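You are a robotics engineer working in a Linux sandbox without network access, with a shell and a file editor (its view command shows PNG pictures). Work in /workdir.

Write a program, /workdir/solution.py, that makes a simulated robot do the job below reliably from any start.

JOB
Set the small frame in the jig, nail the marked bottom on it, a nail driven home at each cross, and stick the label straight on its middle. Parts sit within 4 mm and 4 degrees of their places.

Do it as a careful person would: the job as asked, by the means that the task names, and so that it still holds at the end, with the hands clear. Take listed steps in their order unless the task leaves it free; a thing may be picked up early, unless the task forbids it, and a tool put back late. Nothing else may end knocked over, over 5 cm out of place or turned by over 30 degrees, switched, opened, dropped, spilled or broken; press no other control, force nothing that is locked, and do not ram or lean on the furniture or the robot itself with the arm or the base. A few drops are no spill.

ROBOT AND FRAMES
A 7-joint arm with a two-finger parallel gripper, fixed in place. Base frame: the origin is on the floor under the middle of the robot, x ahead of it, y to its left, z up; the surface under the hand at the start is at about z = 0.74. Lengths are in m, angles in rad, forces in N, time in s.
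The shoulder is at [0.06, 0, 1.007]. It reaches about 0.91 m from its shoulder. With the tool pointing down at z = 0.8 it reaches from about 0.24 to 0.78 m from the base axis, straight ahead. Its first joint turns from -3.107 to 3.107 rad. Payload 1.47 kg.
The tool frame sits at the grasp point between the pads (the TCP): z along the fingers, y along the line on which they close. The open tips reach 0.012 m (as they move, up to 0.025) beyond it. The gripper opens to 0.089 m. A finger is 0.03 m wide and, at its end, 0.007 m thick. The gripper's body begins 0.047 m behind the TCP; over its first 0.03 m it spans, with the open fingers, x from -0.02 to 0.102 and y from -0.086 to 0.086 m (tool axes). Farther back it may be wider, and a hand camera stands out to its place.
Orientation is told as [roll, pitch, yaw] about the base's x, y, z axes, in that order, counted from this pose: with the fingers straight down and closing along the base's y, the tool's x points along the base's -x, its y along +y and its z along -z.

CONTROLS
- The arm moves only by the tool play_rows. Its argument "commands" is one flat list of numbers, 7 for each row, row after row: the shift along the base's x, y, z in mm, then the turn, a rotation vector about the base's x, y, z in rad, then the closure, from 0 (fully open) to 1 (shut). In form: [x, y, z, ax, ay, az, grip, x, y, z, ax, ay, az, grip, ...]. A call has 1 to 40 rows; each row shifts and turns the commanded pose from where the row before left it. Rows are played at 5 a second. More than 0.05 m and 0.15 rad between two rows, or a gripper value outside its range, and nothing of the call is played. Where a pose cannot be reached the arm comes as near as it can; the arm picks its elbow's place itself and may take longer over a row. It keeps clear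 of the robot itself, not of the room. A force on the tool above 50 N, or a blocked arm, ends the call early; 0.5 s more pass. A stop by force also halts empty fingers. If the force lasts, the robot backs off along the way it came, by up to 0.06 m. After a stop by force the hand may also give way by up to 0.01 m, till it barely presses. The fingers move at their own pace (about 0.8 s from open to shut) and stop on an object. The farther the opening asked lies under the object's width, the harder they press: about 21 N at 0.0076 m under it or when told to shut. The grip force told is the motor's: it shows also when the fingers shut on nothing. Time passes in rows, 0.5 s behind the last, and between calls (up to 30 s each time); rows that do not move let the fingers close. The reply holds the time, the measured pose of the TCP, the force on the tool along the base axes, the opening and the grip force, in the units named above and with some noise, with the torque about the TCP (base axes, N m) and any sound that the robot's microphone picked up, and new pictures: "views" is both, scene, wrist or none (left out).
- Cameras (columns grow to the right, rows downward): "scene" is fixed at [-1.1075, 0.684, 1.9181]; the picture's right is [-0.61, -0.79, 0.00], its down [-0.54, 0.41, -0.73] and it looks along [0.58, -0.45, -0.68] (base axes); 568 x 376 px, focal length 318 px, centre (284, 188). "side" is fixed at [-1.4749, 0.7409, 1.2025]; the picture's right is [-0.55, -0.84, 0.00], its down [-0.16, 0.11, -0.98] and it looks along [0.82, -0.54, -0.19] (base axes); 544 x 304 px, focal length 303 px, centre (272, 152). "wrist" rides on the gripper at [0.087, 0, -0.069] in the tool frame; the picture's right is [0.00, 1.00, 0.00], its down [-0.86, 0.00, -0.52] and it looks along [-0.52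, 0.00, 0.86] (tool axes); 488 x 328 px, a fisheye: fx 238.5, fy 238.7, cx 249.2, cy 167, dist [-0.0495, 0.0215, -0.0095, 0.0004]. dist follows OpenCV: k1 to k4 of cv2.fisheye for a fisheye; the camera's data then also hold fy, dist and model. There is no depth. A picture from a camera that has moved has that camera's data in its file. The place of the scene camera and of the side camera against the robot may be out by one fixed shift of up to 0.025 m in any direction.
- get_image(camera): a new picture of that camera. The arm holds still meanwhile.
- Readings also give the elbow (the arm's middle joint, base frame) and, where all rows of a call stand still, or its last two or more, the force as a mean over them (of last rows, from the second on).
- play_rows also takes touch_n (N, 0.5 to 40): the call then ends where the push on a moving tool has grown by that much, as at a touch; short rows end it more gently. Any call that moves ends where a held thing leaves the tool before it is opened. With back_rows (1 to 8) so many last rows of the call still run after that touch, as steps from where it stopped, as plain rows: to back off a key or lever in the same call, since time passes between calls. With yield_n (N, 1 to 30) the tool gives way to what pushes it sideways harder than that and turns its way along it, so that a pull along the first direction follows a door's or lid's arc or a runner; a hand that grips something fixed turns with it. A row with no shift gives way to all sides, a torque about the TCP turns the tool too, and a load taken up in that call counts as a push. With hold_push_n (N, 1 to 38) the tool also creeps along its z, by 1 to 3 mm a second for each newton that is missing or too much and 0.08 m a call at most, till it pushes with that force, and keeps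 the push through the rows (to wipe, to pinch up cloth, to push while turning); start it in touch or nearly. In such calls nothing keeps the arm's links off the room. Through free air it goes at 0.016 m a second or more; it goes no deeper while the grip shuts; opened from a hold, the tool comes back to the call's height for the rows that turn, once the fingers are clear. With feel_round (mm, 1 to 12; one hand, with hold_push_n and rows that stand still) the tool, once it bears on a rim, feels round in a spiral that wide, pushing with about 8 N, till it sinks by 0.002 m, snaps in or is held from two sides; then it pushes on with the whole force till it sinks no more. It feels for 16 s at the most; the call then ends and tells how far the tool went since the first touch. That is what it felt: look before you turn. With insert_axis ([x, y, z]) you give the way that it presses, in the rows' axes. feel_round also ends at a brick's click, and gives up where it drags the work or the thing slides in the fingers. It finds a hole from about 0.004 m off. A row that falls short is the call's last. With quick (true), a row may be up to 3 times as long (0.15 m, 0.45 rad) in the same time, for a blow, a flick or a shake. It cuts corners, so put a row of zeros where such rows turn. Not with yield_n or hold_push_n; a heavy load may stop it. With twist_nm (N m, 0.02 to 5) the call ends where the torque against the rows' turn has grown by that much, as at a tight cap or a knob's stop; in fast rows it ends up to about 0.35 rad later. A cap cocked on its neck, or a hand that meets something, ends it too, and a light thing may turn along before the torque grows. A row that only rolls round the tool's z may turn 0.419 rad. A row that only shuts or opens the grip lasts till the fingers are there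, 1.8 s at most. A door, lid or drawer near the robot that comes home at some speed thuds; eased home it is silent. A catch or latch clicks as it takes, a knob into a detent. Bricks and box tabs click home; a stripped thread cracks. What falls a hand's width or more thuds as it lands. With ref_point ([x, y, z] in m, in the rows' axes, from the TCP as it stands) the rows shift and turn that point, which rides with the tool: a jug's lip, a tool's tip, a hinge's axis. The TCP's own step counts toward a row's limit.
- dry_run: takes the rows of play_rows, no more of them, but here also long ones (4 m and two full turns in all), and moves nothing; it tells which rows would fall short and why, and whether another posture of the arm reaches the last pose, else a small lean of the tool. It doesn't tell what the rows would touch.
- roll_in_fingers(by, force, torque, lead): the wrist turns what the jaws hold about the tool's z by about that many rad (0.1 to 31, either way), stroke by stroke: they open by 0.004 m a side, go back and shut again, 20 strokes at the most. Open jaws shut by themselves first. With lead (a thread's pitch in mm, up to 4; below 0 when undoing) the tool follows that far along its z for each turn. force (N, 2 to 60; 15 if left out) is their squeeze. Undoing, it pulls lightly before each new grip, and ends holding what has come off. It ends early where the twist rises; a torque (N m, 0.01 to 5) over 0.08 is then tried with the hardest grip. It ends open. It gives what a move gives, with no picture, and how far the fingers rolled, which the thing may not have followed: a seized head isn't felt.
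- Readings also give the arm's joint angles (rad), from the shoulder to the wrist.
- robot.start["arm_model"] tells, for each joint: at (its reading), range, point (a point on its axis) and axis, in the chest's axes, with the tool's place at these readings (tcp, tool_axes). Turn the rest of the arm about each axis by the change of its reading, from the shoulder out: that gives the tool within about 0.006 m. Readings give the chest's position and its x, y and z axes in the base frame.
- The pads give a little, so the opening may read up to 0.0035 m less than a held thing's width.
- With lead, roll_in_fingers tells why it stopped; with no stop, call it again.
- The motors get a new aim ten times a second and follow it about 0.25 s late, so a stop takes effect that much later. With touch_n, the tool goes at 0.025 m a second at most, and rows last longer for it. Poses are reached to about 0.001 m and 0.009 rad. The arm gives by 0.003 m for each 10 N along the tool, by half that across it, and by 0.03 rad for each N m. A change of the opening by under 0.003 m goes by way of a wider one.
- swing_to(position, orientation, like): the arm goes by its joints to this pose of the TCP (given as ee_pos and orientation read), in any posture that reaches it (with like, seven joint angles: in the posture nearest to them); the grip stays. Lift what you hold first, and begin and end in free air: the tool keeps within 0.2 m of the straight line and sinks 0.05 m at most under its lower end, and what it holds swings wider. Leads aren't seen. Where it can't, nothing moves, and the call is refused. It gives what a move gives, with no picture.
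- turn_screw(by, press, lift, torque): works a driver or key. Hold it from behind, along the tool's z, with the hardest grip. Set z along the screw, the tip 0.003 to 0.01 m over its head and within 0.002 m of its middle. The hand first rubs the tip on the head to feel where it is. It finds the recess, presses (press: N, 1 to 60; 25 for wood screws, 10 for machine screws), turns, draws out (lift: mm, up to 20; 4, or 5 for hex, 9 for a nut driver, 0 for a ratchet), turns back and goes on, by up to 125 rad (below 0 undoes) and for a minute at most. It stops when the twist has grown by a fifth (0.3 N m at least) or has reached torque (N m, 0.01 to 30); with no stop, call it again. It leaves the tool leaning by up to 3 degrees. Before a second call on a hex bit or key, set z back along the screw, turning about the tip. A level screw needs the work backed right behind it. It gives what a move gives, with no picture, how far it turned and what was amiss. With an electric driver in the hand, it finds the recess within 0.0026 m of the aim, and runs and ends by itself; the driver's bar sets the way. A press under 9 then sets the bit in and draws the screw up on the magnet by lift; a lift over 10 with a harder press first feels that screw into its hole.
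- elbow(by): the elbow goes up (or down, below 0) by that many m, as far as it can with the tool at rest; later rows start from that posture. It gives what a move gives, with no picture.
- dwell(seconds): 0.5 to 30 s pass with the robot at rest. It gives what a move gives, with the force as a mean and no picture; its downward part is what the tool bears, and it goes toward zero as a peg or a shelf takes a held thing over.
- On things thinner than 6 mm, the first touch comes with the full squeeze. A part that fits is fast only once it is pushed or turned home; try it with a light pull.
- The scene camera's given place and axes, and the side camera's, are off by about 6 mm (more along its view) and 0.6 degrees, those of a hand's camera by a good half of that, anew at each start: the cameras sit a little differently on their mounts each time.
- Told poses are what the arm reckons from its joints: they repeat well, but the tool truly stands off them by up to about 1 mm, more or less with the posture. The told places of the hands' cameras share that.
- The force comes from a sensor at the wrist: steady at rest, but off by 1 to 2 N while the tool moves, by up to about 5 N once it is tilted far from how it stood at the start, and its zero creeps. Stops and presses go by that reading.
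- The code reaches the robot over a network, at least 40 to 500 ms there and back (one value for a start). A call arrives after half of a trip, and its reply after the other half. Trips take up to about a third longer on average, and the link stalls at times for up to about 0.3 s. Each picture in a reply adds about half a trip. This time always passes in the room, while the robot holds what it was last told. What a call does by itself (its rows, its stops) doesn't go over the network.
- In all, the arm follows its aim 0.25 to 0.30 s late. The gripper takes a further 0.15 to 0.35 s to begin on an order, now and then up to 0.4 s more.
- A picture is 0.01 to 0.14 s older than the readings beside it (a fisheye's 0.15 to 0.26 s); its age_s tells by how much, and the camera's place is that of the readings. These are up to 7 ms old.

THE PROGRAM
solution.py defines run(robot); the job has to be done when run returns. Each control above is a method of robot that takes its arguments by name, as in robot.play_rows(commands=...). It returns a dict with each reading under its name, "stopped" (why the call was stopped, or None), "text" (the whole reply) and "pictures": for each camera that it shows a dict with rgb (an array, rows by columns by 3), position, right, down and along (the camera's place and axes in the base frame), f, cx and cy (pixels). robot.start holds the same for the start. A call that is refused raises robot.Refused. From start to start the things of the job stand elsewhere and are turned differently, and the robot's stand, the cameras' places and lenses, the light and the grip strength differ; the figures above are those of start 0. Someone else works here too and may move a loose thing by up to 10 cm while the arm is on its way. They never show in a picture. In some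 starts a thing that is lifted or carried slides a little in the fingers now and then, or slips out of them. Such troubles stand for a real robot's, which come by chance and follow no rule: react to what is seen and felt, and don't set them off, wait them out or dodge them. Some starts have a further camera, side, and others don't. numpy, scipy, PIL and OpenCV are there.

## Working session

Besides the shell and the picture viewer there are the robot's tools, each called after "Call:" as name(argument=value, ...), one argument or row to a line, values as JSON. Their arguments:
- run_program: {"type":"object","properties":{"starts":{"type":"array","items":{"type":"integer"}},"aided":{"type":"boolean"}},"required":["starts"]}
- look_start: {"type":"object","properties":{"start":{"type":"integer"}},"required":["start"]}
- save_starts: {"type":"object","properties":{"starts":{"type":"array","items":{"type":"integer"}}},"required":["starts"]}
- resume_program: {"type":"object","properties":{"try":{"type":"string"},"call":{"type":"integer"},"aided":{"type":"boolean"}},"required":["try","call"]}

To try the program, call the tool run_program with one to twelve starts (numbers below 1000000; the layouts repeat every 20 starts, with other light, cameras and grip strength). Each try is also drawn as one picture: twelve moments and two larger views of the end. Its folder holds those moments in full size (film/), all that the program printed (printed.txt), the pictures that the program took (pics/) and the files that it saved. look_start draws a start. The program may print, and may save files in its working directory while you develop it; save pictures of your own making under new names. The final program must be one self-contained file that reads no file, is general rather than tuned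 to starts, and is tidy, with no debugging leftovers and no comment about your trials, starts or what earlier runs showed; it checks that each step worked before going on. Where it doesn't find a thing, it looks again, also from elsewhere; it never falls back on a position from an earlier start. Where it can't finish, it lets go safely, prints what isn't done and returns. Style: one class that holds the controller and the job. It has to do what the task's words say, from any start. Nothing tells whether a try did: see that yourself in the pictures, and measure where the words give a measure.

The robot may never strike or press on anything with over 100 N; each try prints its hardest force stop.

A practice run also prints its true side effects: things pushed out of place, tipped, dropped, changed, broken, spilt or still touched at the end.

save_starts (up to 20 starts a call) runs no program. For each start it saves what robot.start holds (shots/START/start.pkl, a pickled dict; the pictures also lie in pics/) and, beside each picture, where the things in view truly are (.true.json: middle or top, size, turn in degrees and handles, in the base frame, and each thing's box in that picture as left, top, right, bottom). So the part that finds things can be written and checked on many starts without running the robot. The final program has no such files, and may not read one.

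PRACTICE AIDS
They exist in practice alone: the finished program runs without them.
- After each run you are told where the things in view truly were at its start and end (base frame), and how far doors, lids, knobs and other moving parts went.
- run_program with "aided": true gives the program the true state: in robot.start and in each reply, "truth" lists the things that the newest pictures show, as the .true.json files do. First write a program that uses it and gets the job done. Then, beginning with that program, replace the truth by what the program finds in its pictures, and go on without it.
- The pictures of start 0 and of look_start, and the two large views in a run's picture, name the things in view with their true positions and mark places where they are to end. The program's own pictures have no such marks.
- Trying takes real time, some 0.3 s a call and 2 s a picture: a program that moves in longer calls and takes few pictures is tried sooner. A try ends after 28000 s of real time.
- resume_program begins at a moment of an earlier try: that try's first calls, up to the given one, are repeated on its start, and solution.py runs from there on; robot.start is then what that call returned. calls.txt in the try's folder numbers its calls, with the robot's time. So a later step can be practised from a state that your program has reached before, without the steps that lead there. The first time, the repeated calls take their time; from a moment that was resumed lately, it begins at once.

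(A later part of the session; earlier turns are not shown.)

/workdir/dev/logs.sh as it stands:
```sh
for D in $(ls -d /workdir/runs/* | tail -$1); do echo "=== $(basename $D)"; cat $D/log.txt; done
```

```bash
cd /workdir; ls src dev; cat build.sh; wc -l src/*; cat src/a_head.py src/b_geom.py
```

```text
dev:
all.sh
base.py
cal0.npy
crop.py
edges.py
exp1.py
exp2.py
exp3.py
exp4.py
exp5.py
kin.py
l.sh
lab.py
labtest.py
labtest2.py
logs.sh
mont.py
off.py
ortho.py
seat.py
sh2.sh
show.sh
t1.py
t2.py
t3.py
t4.py
t5.py
t6.py
t7.py
t8.py
vis.py

src:
a_head.py
b_geom.py
c_motion.py
d_parts.py
proxy.py
t_collect.py
t_dry.py
t_parts.py
t_slip.py
t_stand.py
t_survey.py
t_x.py
# usage: build.sh [test file]
cd /workdir/src
if [ -z "$1" ]; then cat [a-h]_*.py z_run.py > ../solution.py; else cat [a-h]_*.py proxy.py $1 > ../solution.py; fi
python3 -m py_compile ../solution.py
   59 src/a_head.py
  228 src/b_geom.py
  213 src/c_motion.py
  176 src/d_parts.py
   72 src/proxy.py
   17 src/t_collect.py
   19 src/t_dry.py
    3 src/t_parts.py
   24 src/t_slip.py
   19 src/t_stand.py
    8 src/t_survey.py
   12 src/t_x.py
  850 total
"""Nails the bottom of a small tray onto its frame in a jig, and labels it.

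Lengths are in m, angles in rad, forces in N. A pose is a pair (position, axes), with the axes
as the columns of a matrix. A part's x runs along its long side and its y away from the robot.
"""
from types import SimpleNamespace

import cv2
import numpy as np
from scipy.optimize import least_squares
from scipy.spatial.transform import Rotation

UP = np.array([0.0, 0.0, 1.0])
TOOL_DOWN = np.diag([-1.0, 1.0, -1.0])
FULL_OPENING = 0.0888
FINGERTIP = 0.0252                          # how far nearly shut fingers reach beyond the TCP
CAMERA_PLACE = np.array([0.087, 0.0, -0.069])
CAMERA_AXES = np.array([[0.0, 1.0, 0.0], [-0.856, 0.0, -0.517], [-0.517, 0.0, 0.856]]).T
WARM, BRIGHT, PALE = np.array([[1.0, 0.0, -1.0], [1 / 3, 1 / 3, 1 / 3], [1.0, 1 / 3, -1 / 3]])


def rim_marks(x, y, band):
    """Pairs of rectangles (x0, x1, y0, y1), just inside and just outside each side of a part."""
    ends = [((s * (x - band), s * x, -y, y), (s * x, s * (x + band), -y, y)) for s in (1, -1)]
    sides = [((-x, x, s * (y - band), s * y), (-x, x, s * y, s * (y + band))) for s in (1, -1)]
    return ends + sides


POCKET = (0.1065, 0.062)                    # half the room between the jig's stops
STOP_HEIGHT = 0.0497
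SEAT = 0.0012                               # how far the work's middle lies beyond the pocket's

# Each part: its boxes (x0, x1, y0, y1, z0, z1) about the middle of its top, the height of that
# top over the bench, and marks: the first rectangle of each pair has more of its colour.
JIG = SimpleNamespace(
    name="jig", height=0.012, colour=WARM, contrast=0.08, marks=rim_marks(0.14, 0.095, 0.02),
    boxes=[(-0.14, 0.14, -0.0964, 0.0937, -0.012, 0),
           (-0.085, 0.085, 0.062, 0.082, 0, 0.0497), (-0.085, 0.085, -0.082, -0.062, 0, 0.0148),
           (0.1065, 0.1265, -0.0292, 0.0499, 0, 0.0497),
           (-0.1265, -0.1065, -0.0292, 0.0499, 0, 0.0497)])
FRAME = SimpleNamespace(
    name="frame", height=0.046, colour=PALE, contrast=0.12,
    marks=rim_marks(0.1055, 0.061, 0.012)
    + [(wall, (-0.06, 0.06, -0.02, 0.02)) for wall, _ in rim_marks(0.1055, 0.061, 0.012)],
    boxes=[(-0.1055, 0.1055, 0.049, 0.061, -0.046, 0), (-0.1055, 0.1055, -0.061, -0.049, -0.046, 0),
           (0.0935, 0.1055, -0.049, 0.049, -0.046, 0), (-0.1055, -0.0935, -0.049, 0.049, -0.046, 0)])
BOTTOM = SimpleNamespace(
    name="bottom", height=0.051, colour=PALE, contrast=0.15,
    marks=rim_marks(0.105, 0.0605, 0.012)
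    + [((-0.06, 0.06, -0.02, 0.02), beside) for _, beside in rim_marks(0.105, 0.0605, 0.012)],
    boxes=[(-0.105, 0.105, -0.0605, 0.0605, -0.006, 0)])
BLOCK = SimpleNamespace(
    name="nail block", height=0.030, colour=PALE, contrast=0.15,
    marks=rim_marks(0.06, 0.035, 0.016), boxes=[(-0.06, 0.06, -0.035, 0.035, -0.030, 0)])
LABEL = SimpleNamespace(
    name="label", height=0.0758, colour=BRIGHT, contrast=0.3,
    marks=rim_marks(0.035, 0.03, 0.012)
    + [((-0.03, 0.03, -0.025, 0.025), (-0.05, 0.05, 0.04, 0.1))],
    boxes=[(-0.035, 0.035, -0.03, 0.03, 0, 0)])


def turn(axis, angle=1.0):
    return Rotation.from_rotvec(np.asarray(axis) * angle).as_matrix()


def turn_between(start, end):
    return Rotation.from_matrix(end @ start.T).as_rotvec()


def heading(direction):
    return np.arctan2(direction[1], direction[0])


def level(yaw):
    """The level unit vector with this heading."""
    return np.array([np.cos(yaw), np.sin(yaw), 0.0])


def pointing_down(yaw, pitch=0.0):
    """Tool axes with the camera toward yaw and the fingers pitched from straight down that way."""
    return turn(UP, yaw + np.pi) @ turn([0, 1, 0], pitch) @ TOOL_DOWN


def pointing_along(yaw, dip, camera_side):
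    """Tool axes with one finger over the other, pointing toward yaw and dipping by dip."""
    z = np.cos(dip) * level(yaw) - np.sin(dip) * UP
    x = camera_side * level(yaw + np.pi / 2)
    return np.array([x, np.cross(z, x), z]).T


def at(pose, x=0.0, y=0.0, z=0.0):
    """The point with these coordinates in a pose."""
    return pose[0] + pose[1] @ [x, y, z]


def within(pose, point):
    """The coordinates of a point in a pose."""
    return (point - pose[0]) @ pose[1]


def combine(pose, local):
    """A pose that is given in another one."""
    return at(pose, *local[0]), pose[1] @ local[1]


def relative(pose, other):
    """The other pose as seen from the first."""
    return within(pose, other[0]), pose[1].T @ other[1]


def make_view(picture, opening, mount):
    """A wrist picture with its camera's model and a mask that leaves out the gripper."""
    left, _, right = np.linalg.svd(np.array([picture[k] for k in ("right", "down", "along")]).T)
    rgb = np.asarray(picture["rgb"], np.float32)
    view = SimpleNamespace(
        told=(np.array(picture["position"], float), left @ right), dist=np.array(picture["dist"]),
        focal=np.array([picture["f"], picture["fy"]]),
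        centre=np.array([picture["cx"], picture["cy"]]) - 0.5,
        image=cv2.GaussianBlur(np.log(rgb + 12), (0, 0), 0.6), pose=(CAMERA_PLACE, CAMERA_AXES))
    view.free = np.zeros(rgb.shape[:2], np.uint8)
    cv2.circle(view.free, tuple(int(c) for c in view.centre), int(0.97 * view.focal[0]), 1, -1)
    view.free[:2] = view.free[int(view.centre[1] + 0.52 * view.focal[1]):] = 0
    tip = 0.028 - 0.011 * (opening / FULL_OPENING) ** 2
    outline = [(-0.003, tip), (0.011, tip), (0.03, -0.015), (0.055, -0.05), (-0.008, -0.05)]
    for side in (1, -1):
        corners = [(x, side * (opening / 2 + y), z) for x in (-0.017, 0.017) for y, z in outline]
        cv2.fillConvexPoly(view.free, cv2.convexHull(project(view, corners).astype(np.int32)), 0)
    remount(view, mount)
    return view


def remount(view, mount):
    """Corrects the camera's told pose by a shift and a turn in its own axes."""
    view.pose = (at(view.told, *mount[:3]), view.told[1] @ turn(mount[3:]))


def project(view, points):
    local = within(view.pose, np.asarray(points))
    across = np.hypot(local[..., 0], local[..., 1]) + 1e-12
    angle = np.minimum(np.arctan2(across, local[..., 2]), 1.4)
    radius = angle * np.polyval([*view.dist[::-1], 1], angle ** 2)
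    return local[..., :2] * (radius / across)[..., None] * view.focal + view.centre


def pick(image, pixels, method=cv2.INTER_CUBIC):
    pixels = pixels.astype(np.float32)
    return cv2.remap(image, pixels[..., 0], pixels[..., 1], method)


def top_view(views, pose, reach, pitch):
    """The log colours on the plane of a pose, out to reach, and where any view shows them."""
    steps = np.arange(-round(reach / pitch), round(reach / pitch) + 1) * pitch
    points = pose[0] + steps[None, :, None] * pose[1][:, 0] + steps[:, None, None] * pose[1][:, 1]
    total = weights = 0
    for view in views:
        pixels = project(view, points)
        weight = pick(view.free, pixels, cv2.INTER_NEAREST) / np.linalg.norm(
            points - view.pose[0], axis=-1) ** 8
        total = total + pick(view.image, pixels) * weight[..., None]
        weights = weights + weight
    return (total / (weights[..., None] + 1e-12)).astype(np.float32), weights > 0, points


def candidates(views, part, centre, reach, facing):
    """The level poses within reach of centre, at its height, where a part's marks show best."""
    pitch = 0.004 if reach > 0.2 else 0.002
    margin = round(0.17 / pitch)
    colours, seen, _ = top_view(views, (centre, np.eye(3)), reach + 0.17, pitch)
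    layers = np.dstack([colours @ part.colour, seen]).astype(np.float32)
    size = len(seen)
    inner = size - 2 * margin
    steps = (np.arange(inner) - inner // 2) * pitch
    near = np.hypot(*np.meshgrid(steps, steps)) < reach
    peaks = []
    for yaw in facing + np.arange(-0.5, 0.5, 1 / 60) * np.pi:
        warp = cv2.getRotationMatrix2D((size // 2, size // 2), np.degrees(yaw), 1)
        sums = cv2.integral(cv2.warpAffine(layers, warp, (size, size)))

        def mean(rectangle):
            xs, ys = margin + np.sort(np.floor(np.reshape(rectangle, (2, 2)) / pitch + 1)).astype(int)
            corner = [sums[y:y + inner, x:x + inner] for y in ys for x in xs]
            value, count = np.moveaxis(corner[0] - corner[1] - corner[2] + corner[3], -1, 0)
            return np.where(count > 0.5 * np.ptp(xs) * np.ptp(ys), value / (count + 1e-6), np.nan)

        contrasts = np.array([mean(more) - mean(less) for more, less in part.marks])
        score = near * np.nan_to_num(np.minimum(contrasts, 2 * contrasts.min(0)).mean(0))
        highest = (score > part.contrast) & (score == cv2.dilate(score, np.ones((15, 15))))
        peaks += [(score[row, column], centre + turn(UP, yaw) @ [steps[column], steps[row], 0], yaw)
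                  for row, column in np.argwhere(highest)]
    poses = []
    for _, position, yaw in sorted(peaks, key=lambda peak: -peak[0]):
        if len(poses) < 4 and all(np.linalg.norm(position - pose[0]) > 0.05 for pose in poses):
            poses.append((position, turn(UP, yaw)))
    return poses


def edge_points(boxes):
    """Points along all edges of the boxes, and the direction of the edge at each."""
    points, directions = [], []
    for box in np.reshape(boxes, (-1, 3, 2)):
        for axis in range(3):
            count = int((box[axis, 1] - box[axis, 0]) / 0.003)
            spans = [np.unique(span) for span in box]
            spans[axis] = np.linspace(*box[axis], count + 2)[1:-1]
            points.append(np.stack(np.meshgrid(*spans), -1).reshape(-1, 3))
            directions.append(np.tile(np.eye(3)[axis], (len(points[-1]), 1)))
    return np.vstack(points), np.vstack(directions)


def in_sight(points, eye, boxes):
    rays = eye - points + 1e-9
    clear = np.ones(len(points), bool)
    for box in np.reshape(boxes, (-1, 3, 2)):
        if np.ptp(box, axis=1).min() > 0:
            low, high = (box[:, 0] + 2e-4 - points) / rays, (box[:, 1] - 2e-4 - points) / rays
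            clear &= np.maximum(np.minimum(low, high).max(1), 0) >= np.maximum(low, high).min(1)
    return clear


def find_edges(view, points, directions, reach):
    """For each model point: the pixel of the nearest strong edge, its normal and its strength."""
    pixels = project(view, points)
    along = project(view, points + 0.001 * directions) - pixels
    length = np.linalg.norm(along, axis=1)
    along /= length[:, None] + 1e-9
    normal = along[:, ::-1] * [1, -1]
    steps = np.arange(-reach - 0.5, reach + 0.51, 0.25)
    lines = pixels[:, None] + normal[:, None] * steps[None, :, None]
    profile = sum(pick(view.image, lines + k * along[:, None]) for k in (-1, 0, 1)) / 3
    slope, steps = np.linalg.norm(profile[:, 4:] - profile[:, :-4], axis=2), steps[2:-2]
    peak = np.argmax(slope * np.exp(-0.5 * (steps / reach) ** 2), axis=1)
    inside = np.clip(peak, 1, len(steps) - 2)
    before, top, after = (slope[np.arange(len(peak)), inside + k] for k in (-1, 0, 1))
    fraction = np.clip(0.5 * (before - after) / np.minimum(before + after - 2 * top, -1e-6), -1, 1)
    usable = pick(view.free, lines, cv2.INTER_NEAREST).all(1) & (length > 0.25)
    edge = pixels + normal * (steps[inside] + 0.25 * fraction)[:, None]
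    return edge, normal, np.where(peak == inside, top, 0), usable


def fit(views, part, pose, freedoms="xyw", reaches=(8, 5, 3, 2, 1.5), mount=None):
    """Fits a part's edges to the pictures. Freedoms: shifts x, y, z and turns u, v, w about them.

    Returns the pose, the share of the edges in sight that agree with it, and the camera's mount,
    which is fitted as well if one is given.
    """
    points, directions = edge_points(part.boxes)
    chosen = ["xyzuvw".index(freedom) for freedom in freedoms]

    def place(values):
        change = np.zeros(6)
        change[chosen] = values[:len(chosen)]
        if mount is not None:
            for view in views:
                remount(view, mount + values[len(chosen):])
        return at(pose, *change[:3]), pose[1] @ turn(change[3:])

    def misses(values):
        position, axes = place(values)
        return np.concatenate([
            ((project(view, position + model @ axes.T) - edge) * normal).sum(1)
            for view, model, edge, normal, _ in found])

    values = np.zeros(len(chosen) + (0 if mount is None else 6))
    for reach in reaches:
        position, axes = place(values)
        found, expected = [], 0
        for view in views:
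            edge, normal, strength, usable = find_edges(
                view, position + points @ axes.T, directions @ axes.T, reach)
            usable &= in_sight(points, within((position, axes), view.pose[0]), part.boxes)
            kept = usable & (strength > 0.05)
            found.append((view, points[kept], edge[kept], normal[kept], strength[kept]))
            expected += usable.sum()
        weights = np.minimum(np.concatenate([entry[-1] for entry in found]) / 0.25, 1)
        if len(weights) < 20:
            return pose, 0.0, mount
        values = least_squares(lambda v: np.r_[misses(v) * weights, 10 * v], values, loss="cauchy",
                               f_scale=0.2 * reach, x_scale=0.001, max_nfev=15).x
    share = (np.abs(misses(values)) < 0.8).sum() / expected
    return place(values), share, None if mount is None else mount + values[len(chosen):]


def search(views, part, centre, reach, facing, freedoms="xyw", least=0.45):
    """The pose of a part near centre, if at least that share of its edges bears it out."""
    fits = [fit(views, part, pose, freedoms) for pose in candidates(views, part, centre, reach, facing)]
    pose, share, _ = max(fits, key=lambda found: found[1], default=(None, 0, None))
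    return pose if share >= least else None
```

```bash
cd /workdir; cat src/c_motion.py src/d_parts.py src/proxy.py src/t_parts.py; cat dev/l.sh
```

```text
class Trouble(Exception):
    """A step of the job could not be done."""


class TrayJob:
    """The arm's controller and the steps of the job."""

    def __init__(self, robot):
        self.robot = robot
        self.reply = robot.start
        self.model = {key: np.array(value) for key, value in robot.start["arm_model"].items()}
        self.chest = np.array(robot.start["chest position"])
        self.shoulder = self.chest + self.model["point"][0]
        self.aim = self.tool()
        self.closure = 0.0
        self.mount = np.zeros(6)
        self.bench = 0.74
        self.jig = None
        self.overview = []

    # Readings and moves

    def tool(self):
        axes = Rotation.from_euler("xyz", self.reply["orientation"]).as_matrix() @ TOOL_DOWN
        return np.array(self.reply["ee_pos"]), axes

    def force(self):
        return np.array(self.reply.get("mean force", self.reply["force"]))

    def opening(self):
        return self.reply["gripper_width"]

    def outward(self, point):
        """The heading from the shoulder to a point."""
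        return heading(point - self.shoulder)

    def rows(self, poses, step):
        """The rows that lead from the commanded pose through these poses."""
        rows, (position, axes) = [], self.aim
        for pose in poses:
            shift, rotation = pose[0] - position, turn_between(axes, pose[1])
            count = int(max(np.linalg.norm(shift) / step, np.linalg.norm(rotation) / 0.14)) + 1
            rows += [[*(1000 * shift / count), *(rotation / count), self.closure]] * count
            position, axes = pose
        return rows

    def follow(self, poses, step=0.045, rest=0, **options):
        """Moves through poses, then rests for some rows. Tells whether nothing stopped it."""
        rows = self.rows(poses, step) + [[0, 0, 0, 0, 0, 0, self.closure]] * rest
        for first in range(0, len(rows), 40):
            commands = [float(value) for row in rows[first:first + 40] for value in row]
            self.reply = self.robot.play_rows(commands=commands, **options)
            if self.reply["stopped"]:
                self.aim = self.tool()
                return False
        self.aim = poses[-1] if poses else self.aim
        return True

    def move(self, position, axes=None, **options):
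        return self.follow([(position, self.aim[1] if axes is None else axes)], **options)

    def shift(self, by, **options):
        return self.move(self.aim[0] + by, **options)

    def rest(self, rows=3):
        self.follow([], rest=rows)

    def settle(self, position, axes=None, step=0.02):
        """Moves to a pose in free air and takes out what the arm is left off by."""
        axes = self.aim[1] if axes is None else axes
        self.move(position, axes, step=step, rest=2)
        if (np.linalg.norm(self.tool()[0] - position) > 0.0012
                or np.linalg.norm(turn_between(self.tool()[1], axes)) > 0.012):
            self.aim = self.tool()
            self.move(position, axes, rest=2)
        if np.linalg.norm(self.tool()[0] - position) > 0.004:
            raise Trouble("the arm does not reach where it has to go")

    def travel(self, position, axes=None, height=0.15):
        """Goes up to a height over the bench, across, and down to a pose."""
        axes = self.aim[1] if axes is None else axes
        here = self.aim[0]
        top = max(self.bench + height, min(here[2], position[2]))
        start, end = (np.r_[point[:2], max(point[2], top)] for point in (here, position))
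        return self.follow([(start, self.aim[1]), (end, axes), (position, axes)], rest=2)

    def fingers(self, opening):
        """Sets the opening, and waits until the fingers are there or press on something."""
        self.closure = 1 - opening / FULL_OPENING
        self.rest(1)
        for _ in range(5):
            before = self.opening()
            self.rest(2)
            steady = abs(self.opening() - before) < 0.0006
            if steady and (abs(self.opening() - opening) < 0.002 or self.reply["finger_force"] > 12):
                return

    def touch(self, by, force=1.5, step=0.001):
        """Moves slowly by this much at most. Tells whether the tool met something on the way."""
        met = not self.shift(by, step=step, touch_n=force)
        self.rest(2)
        return met

    def feel_height(self, point, axes):
        """The height of the surface near a point, felt with the shut fingertips."""
        self.travel(point + (FINGERTIP + 0.007) * UP, axes, height=0.1)
        if not self.touch(-0.014 * UP):
            raise Trouble("a surface is not where it was seen")
        height = self.tool()[0][2] - FINGERTIP
        self.shift(0.02 * UP)
        return height

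    # Postures

    def joints_for(self, pose, joints):
        """Joint angles near the given ones that reach a pose, or None."""
        model = self.model
        for _ in range(40):
            origin, axes, pivots, hinges = self.chest, np.eye(3), [], []
            for point, axis, angle in zip(model["point"], model["axis"], joints - model["at"]):
                pivots.append(origin + axes @ point)
                hinges.append(axes @ axis)
                axes = axes @ turn(axis, angle)
                origin = pivots[-1] - axes @ point
            tcp = origin + axes @ model["tcp"]
            error = np.r_[pose[0] - tcp, 0.3 * turn_between(axes @ model["tool_axes"].T, pose[1])]
            if np.linalg.norm(error) < 0.001:
                return joints
            jacobian = np.vstack([np.cross(hinges, tcp - pivots).T, 0.3 * np.transpose(hinges)])
            change = jacobian.T @ np.linalg.solve(jacobian @ jacobian.T + 1e-4 * np.eye(6), error)
            joints = np.clip(joints + change / max(1, np.abs(change).max() / 0.3), *model["range"].T)
        return None

    def swing(self, pose, joints):
        angles = Rotation.from_matrix(pose[1] @ TOOL_DOWN).as_euler("xyz")
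        self.reply = self.robot.swing_to(position=pose[0].tolist(), orientation=angles.tolist(),
                                         like=joints.tolist())
        self.aim = self.tool()

    def stand_upright(self, yaw):
        """Swings, high over the bench, to the posture for working from above toward yaw."""
        self.move(np.r_[self.aim[0][:2], max(self.aim[0][2], self.bench + 0.2)])
        position = np.r_[(self.shoulder + 0.45 * level(yaw))[:2], self.bench + 0.3]
        pose = (position, pointing_down(yaw))
        self.swing(pose, self.joints_for(pose, np.array([yaw, 0, 0, 1.9, 0, 1.2, 0])))

    # Looking

    def look(self):
        picture = self.robot.get_image(camera="wrist")["pictures"]["wrist"]
        return make_view(picture, self.opening(), self.mount)

    def look_at(self, point, distance, yaw, pitch):
        """A picture with the point a little above its middle, clear of the fingers."""
        axes = pointing_down(yaw, pitch)
        self.travel(point - axes @ (CAMERA_AXES @ [0, -0.25 * distance, distance] + CAMERA_PLACE), axes)
        return self.look()

    def look_down_on(self, point, distance=0.38):
        pitch = np.clip(2.5 * (np.linalg.norm((point - self.shoulder)[:2]) - 0.47), 0.1, 0.7)
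        return self.look_at(point, distance, self.outward(point), pitch)

    def survey(self):
        """Pictures of the bench on both sides of the jig."""
        return [self.look_down_on(at(self.jig, x, y))
                for x, y in ((0.3, 0.03), (0, -0.03), (-0.28, -0.06))]

    def find_jig(self):
        """Finds the jig, and from views of it the bench's height and how the camera is mounted."""
        ahead = self.outward(self.aim[0])
        self.stand_upright(ahead)
        self.fingers(0)
        for yaw in ahead + np.array([0, 0.5, -0.5, -1.0, 1.0, 1.5, -1.5]):
            centre = np.r_[(self.shoulder + 0.5 * level(yaw))[:2], self.bench + JIG.height]
            self.jig = search([self.look_down_on(centre)], JIG, centre, 0.3, yaw - np.pi / 2, "xyzw", 0.55)
            if self.jig is None:
                continue
            away = heading(self.jig[1][:, 1])
            views = [self.look_at(at(self.jig, x, 0, 0.02), 0.27, away + side, pitch)
                     for x, side, pitch in ((0, 0, 0.45), (0.1, -1.0, 0.2), (0, -1.9, -0.2),
                                            (0, 0, -0.1), (0, 1.9, -0.2), (-0.1, 1.0, 0.2))]
            self.overview = self.survey()
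            pose, share, mount = fit(views + self.overview, JIG, self.jig, "xyzw",
                                     (10, 8, 6, 4, 3, 2, 1.5), self.mount)
            if share > 0.6:
                self.jig, self.mount, self.bench = pose, mount, pose[0][2] - JIG.height
                return
        raise Trouble("the jig was not found")

    def spot(self, views, part, near, reach, raised=0.0):
        """The level pose of a part that the views show near a point, or None."""
        centre = np.r_[near[:2], self.bench + part.height + raised]
        return search(views, part, centre, reach, heading(self.jig[1][:, 0]), "xyzw")

    def locate(self, part, near=None, raised=0.0):
        """Looks at a part from two sides, and searches the bench if it is not where expected."""
        for attempt in range(3):
            if near is None or attempt:
                if attempt:
                    self.overview = self.survey()
                rough = self.spot(self.overview, part, self.jig[0], 0.55)
                if rough is None:
                    continue
                near, raised = rough[0], 0.0
            target = np.r_[near[:2], self.bench + part.height + raised]
            across = level(self.outward(near) + np.pi / 2)
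            views = [self.look_down_on(target + side * across, 0.22) for side in (0.06, -0.06)]
            pose = self.spot(views, part, near, 0.11, raised)
            if pose is not None:
                return fit(views, part, pose, "xyzuvw", (3, 2, 1.5))[0]
        raise Trouble(f"the {part.name} was not found")

    # The frame

    def is_seated(self, pose, height):
        """Whether a part lies square and level in the jig, with its top this high over the plate."""
        position, axes = relative(self.jig, pose)
        return (np.all(np.abs(position - [0, 0, height]) < [0.0025, 0.003, 0.003])
                and np.linalg.norm(turn_between(np.eye(3), axes)) < 0.025)

    def set_frame(self):
        frame = self.locate(FRAME)
        for _ in range(5):
            held = self.take_frame(frame)
            if held is not None:
                self.lower_frame(held)
            self.fingers(0.03)
            self.shift(0.07 * UP)
            self.fingers(0)
            frame = (self.locate(FRAME, frame[0]) if held is None
                     else self.locate(FRAME, self.jig[0], JIG.height))
            if self.is_seated(frame, FRAME.height):
                return
        raise Trouble("the frame does not sit in the jig")

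    def take_frame(self, frame):
        """Lifts the frame by its near wall. Returns the tool's pose in the frame's, or None."""
        hold = (np.array([0, -0.055, FINGERTIP - 0.025]), pointing_down(0))
        self.fingers(0.04)
        for _ in range(4):
            position, axes = combine(frame, hold)
            self.travel(position + 0.05 * UP, axes)
            raised = frame[0][2] - self.bench - FRAME.height
            seen = self.spot([self.look()], FRAME, frame[0], 0.12, raised)
            if seen is None:
                return None
            if np.linalg.norm((seen[0] - frame[0])[:2]) < 0.005:
                break
            frame = (np.r_[seen[0][:2], frame[0][2]], seen[1])
        if not self.move(position, step=0.005, touch_n=4, rest=2):
            return None
        self.fingers(0)
        if not 0.008 < self.opening() < 0.016:
            return None
        grip = relative(self.tool(), frame)
        self.move(np.r_[self.aim[0][:2], self.jig[0][2] + STOP_HEIGHT + 0.06], step=0.02)
        self.move(*self.carrying((at(self.jig, 0, -0.006, STOP_HEIGHT + 0.066), self.jig[1]), grip),
                  step=0.025, rest=3)
        if self.opening() < 0.008:
            return None
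        view = self.look()
        fits = [fit([view], FRAME, combine(self.tool(), (grip[0] + [0, 0, slid], grip[1])), "xyzuvw",
                    (12, 8, 5, 3, 2, 1.5)) for slid in (0, 0.006, 0.012, 0.018)]
        return relative(self.tool(), max(fits, key=lambda found: found[1])[0])

    @staticmethod
    def carrying(pose, grip):
        """The tool's pose that gives a held part this pose."""
        axes = pose[1] @ grip[1].T
        return pose[0] - axes @ grip[0], axes

    def lower_frame(self, grip):
        """Dips one end between the stops, feels for the stop there, levels and lowers the frame."""
        along, away, _ = self.jig[1].T
        corner = np.array([FRAME.boxes[0][1], 0, -FRAME.height])
        grip = (at(grip, *corner), grip[1])
        start = at(self.jig, POCKET[0] - 0.005, -0.006, STOP_HEIGHT)
        tilted = self.jig[1] @ turn([0, 1, 0], 0.07)
        self.settle(*self.carrying((start + 0.008 * UP, tilted), grip))
        self.touch(-0.014 * UP, 3, 0.002)
        self.touch(0.009 * along, 1.5, 0.0005)
        corner = combine(self.tool(), grip)[0] - 0.001 * along
        self.aim = self.tool()
        self.move(*self.carrying((corner, self.jig[1]), grip), step=0.002)
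        self.touch(-0.02 * UP, 4, 0.003)
        self.touch(0.012 * away, 3)
        self.shift(-0.001 * away)
        self.touch(-0.032 * UP, 5, 0.002)

    # The bottom

    def lay_bottom(self):
        bottom = self.locate(BOTTOM)
        for _ in range(3):
            laid = self.carry_bottom(bottom)
            self.stand_upright(self.outward(self.aim[0]))
            self.fingers(0)
            bottom = (self.locate(BOTTOM, self.jig[0], 0.013) if laid
                      else self.locate(BOTTOM, bottom[0]))
            if np.linalg.norm(within(self.jig, bottom[0])[:2]) < 0.05:
                return self.square_bottom(bottom)
        raise Trouble("the bottom could not be brought to the jig")

    def carry_bottom(self, bottom):
        """Takes the bottom by its near edge and lets it down on the frame, far edge first."""
        width, thickness, depth = 2 * BOTTOM.boxes[0][3], -BOTTOM.boxes[0][4], 0.025

        def holding(edge, yaw, dip):
            axes = pointing_along(yaw, dip, 1)
            return edge + (depth - FINGERTIP) * axes[:, 2], axes

        yaw = heading(bottom[1][:, 1])
        joints = np.array([self.outward(bottom[0]) + 0.2, 0.1, 0.2, 2.1, -1.5, 0.8, 0.45])
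        self.stand_upright(self.outward(bottom[0]))
        self.swing((at(bottom, 0, -0.13, 0.21), pointing_along(yaw, 0.5, 1)), joints)
        self.fingers(0.022)
        for _ in range(3):
            yaw = heading(bottom[1][:, 1])
            edge = at(bottom, 0, -width / 2, -thickness / 2)
            position, axes = holding(edge + 0.004 * UP, yaw, 0.3)
            self.move(position - 0.045 * level(yaw) + 0.08 * UP, axes, rest=2)
            seen = self.spot([self.look()], BOTTOM, bottom[0], 0.12)
            if seen is None or np.linalg.norm((seen[0] - bottom[0])[:2]) < 0.008:
                break
            bottom = (np.r_[seen[0][:2], bottom[0][2]], seen[1])
        self.settle(position - 0.045 * level(yaw))
        if self.move(position, step=0.005, touch_n=3):
            self.move(*holding(edge + width * np.sin(0.13) * UP, yaw, 0.13), step=0.003)
            self.fingers(0)
        if not 0.003 < self.opening() < 0.01:
            self.fingers(0.022)
            self.move(position - 0.045 * level(yaw), step=0.01)
            self.shift(0.12 * UP)
            return False

        yaw, dip = heading(self.jig[1][:, 1]), 0.7
        rim = at(self.jig, 0, POCKET[1] - 0.024, FRAME.height)
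        slope = pointing_along(yaw, dip, 1)
        near = rim - width * slope[:, 2] + thickness / 2 * np.cross(slope[:, 2], slope[:, 0]) * -1
        self.shift(0.05 * UP, step=0.01)
        self.move(*holding(np.r_[self.aim[0][:2], near[2] + 0.035], yaw, dip), step=0.02)
        self.move(*holding(near + 0.03 * UP, yaw, dip), step=0.025, rest=2)
        if self.opening() < 0.003:
            return False
        self.touch(-0.04 * UP, 1.5, 0.002)
        self.let_down(rim, yaw, dip, width, depth)
        return True

    def let_down(self, rim, yaw, dip, width, depth):
        """With the far edge on the rim, lowers the near edge on the lower finger and draws it out."""
        axes = pointing_along(yaw, dip, 1)
        under = -np.sin(dip) * level(yaw) - np.cos(dip) * UP
        start = self.tool()[0]
        self.aim = self.tool()

        def near_edge(angle):
            return width * (np.sin(angle) * UP - np.cos(angle) * level(yaw))

        opening = 0.034
        self.fingers(opening)
        base = start - near_edge(dip) - (opening - 0.006) / 2 * under
        self.follow([(base + near_edge(angle), axes) for angle in np.linspace(dip - 0.12, -0.03, 8)],
                    step=0.004)
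        self.shift(-0.035 * level(yaw), step=0.005)
        self.shift(0.1 * UP)

    def square_bottom(self, bottom):
        """Pushes the bottom off an end stop and against the far stop, and feels that it lies flat."""
        along, away, _ = self.jig[1].T
        axes = pointing_down(heading(away))
        top = FRAME.height - BOTTOM.boxes[0][4]
        for _ in range(4):
            x, y, _ = within(self.jig, bottom[0])
            if abs(x) > 0.002:
                side = np.sign(x)
                self.travel(at(self.jig, x + side * 0.125, y, STOP_HEIGHT + 0.0015 + FINGERTIP), axes, 0.11)
                self.touch(-side * along * (abs(x) + 0.0125), 6, 0.002)
                self.shift(0.003 * side * along + 0.02 * UP)
            self.travel(at(self.jig, 0, y - 0.088, top - 0.008 + FINGERTIP), axes, 0.11)
            self.touch((0.02 - y) * away, 5, 0.002)
            self.shift(-0.005 * away)
            heights = [self.feel_height(at(self.jig, x, 0, top), axes) for x in (-0.08, 0.08)]
            bottom = self.locate(BOTTOM, self.jig[0], 0.013)
            if self.is_seated(bottom, top) and np.ptp(heights) < 0.0018:
                self.bottom = (np.r_[bottom[0][:2], np.mean(heights)], turn(UP, heading(bottom[1][:, 0])))
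                return
        raise Trouble("the bottom does not lie square on the frame")


# ---- development only
import sys, pickle
np.set_printoptions(precision=4, suppress=True, linewidth=170)
LOG = []
def log(*a):
    LOG.append(' '.join(str(x) for x in a)); open('log.txt', 'w').write('\n'.join(LOG) + '\n')
LOW = {'follow','move','shift','rest','settle','travel','fingers','run','look','swing','look_at','look_down_on','<listcomp>','call','main','<module>','load','do'}
class Proxy:
    def __init__(s, robot):
        s.r = robot; s.start = robot.start; s.Refused = robot.Refused; s.job = None; s.n = 0; s.last = ''
        if 'arm_model' not in s.start:
            s.start = dict(robot.dwell(seconds=0.5)); s.start['arm_model'] = pickle.load(open('/workdir/shots/0/start.pkl', 'rb'))['arm_model']
    def rel(s, p):
        j = s.job.jig if s.job is not None and s.job.jig is not None else (np.zeros(3), np.eye(3))
        d = (np.array(p) - j[0] * [1, 1, 0]) @ j[1] * 1e3
        return f"({d[0]:.1f},{d[1]:.1f},{d[2]:.1f})", j
    def __getattr__(s, name):
        def call(**k):
            r = getattr(s.r, name)(**k); s.n += 1
            f = sys._getframe(1); who = []
            while f is not None and len(who) < 2:
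                if f.f_code.co_name not in LOW and f.f_globals is globals(): who.append(f.f_code.co_name)
                f = f.f_back
            line = f"{s.n} {'<'.join(who)} "
            if 'ee_pos' in r:
                t, j = s.rel(r['ee_pos']); F = np.array(r.get('mean force', r['force'])) @ j[1]
                line += f"t{r['time_s']:.0f} T{t} F({F[0]:.1f},{F[1]:.1f},{F[2]:.1f}) w{r['gripper_width']*1e3:.1f} g{r['finger_force']:.0f}"
                if name == 'swing_to' or r['stopped']: line += f" q{np.round(r['joint angles'],2)} {(r['stopped'] or '')[:130]}"
                if r.get('heard'): line += f" HEARD {r['heard']}"
                for t in r.get('truth', []):
                    if 'nail' in t['name'] and np.linalg.norm(np.array(t['centre']) - r['ee_pos']) < 0.06 and t['centre'][2] > 0.78: line += f" n{s.rel(t['centre'])[0]}t{t['tilt']}z{t['foot_top_z'][0]}"
            else:
                line += name + ' ' + (r.get('text', '')[:300].replace('\n', '|') if name == 'dry_run' else '')
                for t in r.get('truth', []):
                    if any(n in t['name'] for n in SHOW) and not ('nail' in t['name'] and abs(t['centre'][2] - 0.774) < 0.002):
                        j = s.rel(t['centre']); line += f" | {t['name'].split()[-1]}{j[0]} y{t['yaw']-np.degrees(heading(j[1][1][:,0])):.0f} t{t['tilt']}"
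            log(line)
            return r
        return call
SHOW = ['frame', 'bottom', 'nail', 'paper']
def pose_text(px, pose):
    t, j = px.rel(pose[0]); return f"{t} y{np.degrees(heading(pose[1][:,0])-heading(j[1][:,0])):.1f} t{np.degrees(np.arccos(min(1,pose[1][2,2]))):.1f}"
def spy(px):
    g = globals(); fit0, search0 = g['fit'], g['search']
    def fit1(views, part, *a, **k):
        r = fit0(views, part, *a, **k); log(f"   fit {part.name} {pose_text(px, r[0])} share {r[1]:.2f}", '' if r[2] is None else r[2] * 1e3); return r
    def search1(views, part, *a, **k):
        r = search0(views, part, *a, **k); log(f"   search {part.name}", r and pose_text(px, r)); return r
    g['fit'], g['search'] = fit1, search1
def start(robot):
    px = Proxy(robot); px.job = TrayJob(px); spy(px); return px.job, px
def true_layout(job, robot):
    tr = {t['name']: t for t in robot.start['truth']}
    for t in robot.get_image(camera='scene')['truth']: tr[t['name']] = t
    b = tr['marked bottom']; R = turn(UP, np.radians(b['yaw']))
    job.jig = (np.r_[b['centre'][:2], 0.752] + R @ [0.2995, -0.0603, 0], R)
    return tr
def layout0(job):
    R = turn(UP, np.radians(-45)); job.jig = (np.array([0.154, 0.748, 0.752]) + R @ [0.2995, -0.0603, 0], R)
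    job.closure = max(0, 1 - job.opening() / FULL_OPENING)
def true_nail(job, near, within_=0.03):
    ts = [t for t in job.reply.get('truth', []) if 'nail' in t['name'] and np.linalg.norm((np.array(t['centre']) - near)[:2]) < within_]
    return min(ts, key=lambda t: np.linalg.norm((np.array(t['centre']) - near)[:2])) if ts else None
def fine(job, p, tol=0.00025):
    job.move(p, rest=2)
    for k in range(12):
        e = p - job.tool()[0]
        if abs(e[2]) < tol and np.linalg.norm(e) < 0.0012: break
        job.shift(e * 0.8, rest=1)
    job.aim = (p, job.aim[1])
def run(robot):
    job, px = start(robot)
    job.find_jig(); job.set_frame(); job.lay_bottom()
# compact log of the last run; $1: extra grep -v pattern
bash /workdir/dev/logs.sh ${2:-1} | grep -v "find_jig\|survey${1:+\|$1}" | sed 's/ q\[.*\] stopped in row/ STOP/; s/: the force on the tool changed.*/ touch/; s/get_image//' | cut -c1-130
```

```bash
cd /workdir; cat dev/logs.sh; ls runs | tail -5; ls runs/062_start9 | head -30; bash dev/l.sh | head -70
```

```text
for D in $(ls -d /workdir/runs/* | tail -$1); do echo "=== $(basename $D)"; cat $D/log.txt; done
058_start260
059_start260
060_start260
061_start9
062_start9
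calls.txt
film
film.png
log.txt
pics
printed.txt
solution.py
=== 062_start9
   fit jig (477.8,68.8,755.9) y-89.9 t0.0 share 0.81 
   search jig (477.8,68.8,755.9) y-89.9 t0.0
   fit jig (-1.4,0.1,751.0) y-0.1 t0.0 share 0.83 [-0.872  -1.6676  4.3328  1.7543 -0.7333 -0.201 ]
   fit frame (-342.5,-120.6,784.8) y-10.2 t0.0 share 0.90 
   fit frame (226.0,-97.8,776.1) y76.6 t0.0 share 0.24 
   fit frame (281.3,-105.3,770.0) y-61.3 t0.0 share 0.26 
   search frame (-342.5,-120.6,784.8) y-10.2 t0.0
25 locate<set_frame t44 T(-346.3,-188.1,929.8) F(-0.4,-0.2,-0.2) w0.0 g20
26 locate<set_frame   | frame(-342.8,-120.6,763.0) y170 t0 | bottom(-299.7,60.4,788.0) y-0 t0 | label(307.3,63.9,816.0) y14 t0
27 locate<set_frame t47 T(-281.6,-97.0,930.2) F(0.2,0.3,0.2) w0.0 g20
28 locate<set_frame   | frame(-342.8,-120.6,763.0) y170 t0 | bottom(-299.7,60.4,788.0) y-0 t0 | label(307.3,63.9,816.0) y14 t0
   fit frame (-342.9,-120.7,784.8) y-10.2 t0.0 share 0.92 
   search frame (-342.9,-120.7,784.8) y-10.2 t0.0
   fit frame (-342.9,-120.6,784.8) y-10.2 t0.1 share 0.93 
29 take_frame<set_frame t49 T(-281.6,-97.1,930.1) F(-0.1,-0.1,0.2) w40.0 g0
30 take_frame<set_frame t50 T(-281.6,-97.1,930.1) F(-0.0,-0.1,0.2) w40.0 g0
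31 take_frame<set_frame t55 T(-353.6,-175.1,835.7) F(-0.2,-0.1,-0.2) w40.0 g0
32 take_frame<set_frame   | frame(-342.8,-120.6,763.0) y170 t0 | bottom(-299.7,60.4,788.0) y-0 t0 | label(307.3,63.9,816.0) y14 t0
   search frame None
33 set_frame t57 T(-353.6,-175.2,835.8) F(0.0,-0.2,0.2) w30.0 g0
34 set_frame t58 T(-353.6,-175.2,835.8) F(0.0,-0.3,0.2) w30.0 g0
35 set_frame t59 T(-353.2,-175.7,906.1) F(-0.1,-0.3,0.3) w30.0 g0
36 set_frame t60 T(-353.4,-175.7,906.1) F(-0.2,-0.1,-0.1) w0.0 g23
37 set_frame t61 T(-353.4,-175.7,906.0) F(-0.3,-0.0,-0.1) w0.0 g22
38 locate<set_frame t67 T(-347.5,-187.8,931.2) F(-0.1,-0.2,0.1) w0.0 g22
39 locate<set_frame   | frame(-342.8,-120.6,763.0) y170 t0 | bottom(-299.7,60.4,788.0) y-0 t0 | label(307.3,63.9,816.0) y14 t0
40 locate<set_frame t69 T(-282.2,-97.2,931.2) F(-0.2,0.2,0.0) w0.0 g22
41 locate<set_frame   | frame(-342.8,-120.6,763.0) y170 t0 | bottom(-299.7,60.4,788.0) y-0 t0 | label(307.3,63.9,816.0) y14 t0
   fit frame (-342.8,-120.5,784.4) y-10.2 t0.0 share 0.94 
   search frame (-342.8,-120.5,784.4) y-10.2 t0.0
   fit frame (-342.9,-120.5,784.3) y-10.2 t0.2 share 0.94 
42 take_frame<set_frame t71 T(-282.3,-97.2,931.2) F(-0.4,-0.2,0.0) w40.0 g0
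43 take_frame<set_frame t72 T(-282.3,-97.2,931.2) F(-0.4,-0.2,0.1) w40.0 g0
44 take_frame<set_frame t78 T(-353.0,-175.0,836.9) F(-0.4,-0.0,0.1) w40.0 g0
45 take_frame<set_frame   | frame(-342.8,-120.6,763.0) y170 t0 | bottom(-299.7,60.4,788.0) y-0 t0 | label(307.3,63.9,816.0) y14 t0
   search frame None
46 set_frame t79 T(-352.9,-175.2,836.7) F(-0.1,0.0,0.3) w30.0 g0
47 set_frame t80 T(-352.9,-175.2,836.7) F(-0.1,0.0,0.2) w30.0 g0
48 set_frame t81 T(-352.3,-174.6,906.7) F(-0.1,0.4,0.2) w30.0 g0
49 set_frame t83 T(-352.6,-175.5,906.8) F(-0.2,0.1,0.1) w0.0 g23
50 set_frame t84 T(-352.6,-175.5,906.8) F(-0.1,0.1,0.2) w0.0 g22
51 locate<set_frame t89 T(-346.2,-187.5,932.1) F(-0.2,0.1,0.1) w0.0 g23
52 locate<set_frame   | frame(-342.8,-120.6,763.0) y170 t0 | bottom(-299.7,60.4,788.0) y-0 t0 | label(307.3,63.9,816.0) y14 t0
53 locate<set_frame t92 T(-280.7,-96.9,931.9) F(0.0,0.1,0.2) w0.0 g23
54 locate<set_frame   | frame(-342.8,-120.6,763.0) y170 t0 | bottom(-299.7,60.4,788.0) y-0 t0 | label(307.3,63.9,816.0) y14 t0
   fit frame (-342.9,-120.5,784.4) y-10.2 t0.0 share 0.94 
   search frame (-342.9,-120.5,784.4) y-10.2 t0.0
   fit frame (-343.0,-120.5,784.4) y-10.2 t0.3 share 0.94 
55 take_frame<set_frame t94 T(-280.8,-96.9,931.9) F(0.1,-0.1,0.2) w40.0 g0
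56 take_frame<set_frame t95 T(-280.8,-96.9,931.9) F(-0.0,-0.2,0.1) w40.0 g0
57 take_frame<set_frame t100 T(-353.5,-175.3,838.1) F(-0.4,0.2,-0.1) w40.0 g0
58 take_frame<set_frame   | frame(-342.8,-120.6,763.0) y170 t0 | bottom(-299.7,60.4,788.0) y-0 t0 | label(307.3,63.9,816.0) y14 t0
   search frame None
59 set_frame t102 T(-353.6,-175.4,838.2) F(-0.1,-0.0,0.3) w30.0 g0
60 set_frame t103 T(-353.6,-175.4,838.2) F(-0.1,-0.0,0.3) w30.0 g0
61 set_frame t104 T(-352.9,-174.7,908.4) F(0.2,0.6,0.2) w30.0 g0
62 set_frame t105 T(-353.1,-174.6,908.3) F(0.0,0.1,0.1) w0.0 g23
63 set_frame t106 T(-353.1,-174.6,908.3) F(-0.1,0.2,0.1) w0.0 g23
64 locate<set_frame t112 T(-347.1,-187.5,933.0) F(-0.1,-0.1,0.0) w0.0 g22
65 locate<set_frame   | frame(-342.8,-120.6,763.0) y170 t0 | bottom(-299.7,60.4,788.0) y-0 t0 | label(307.3,63.9,816.0) y14 t0
66 locate<set_frame t114 T(-282.3,-96.9,932.6) F(0.2,0.2,0.1) w0.0 g23
67 locate<set_frame   | frame(-342.8,-120.6,763.0) y170 t0 | bottom(-299.7,60.4,788.0) y-0 t0 | label(307.3,63.9,816.0) y14 t0
   fit frame (-342.7,-120.6,784.4) y-10.2 t0.0 share 0.94 
   search frame (-342.7,-120.6,784.4) y-10.2 t0.0
   fit frame (-342.8,-120.5,784.4) y-10.2 t0.2 share 0.94 
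68 take_frame<set_frame t116 T(-282.3,-96.9,932.6) F(-0.1,0.1,0.2) w40.0 g0
69 take_frame<set_frame t117 T(-282.3,-96.9,932.6) F(-0.1,0.1,0.2) w40.0 g0
70 take_frame<set_frame t122 T(-352.3,-174.7,839.4) F(-0.4,0.1,-0.2) w40.0 g0
71 take_frame<set_frame   | frame(-342.8,-120.6,763.0) y170 t0 | bottom(-299.7,60.4,788.0) y-0 t0 | label(307.3,63.9,816.0) y14 t0
```

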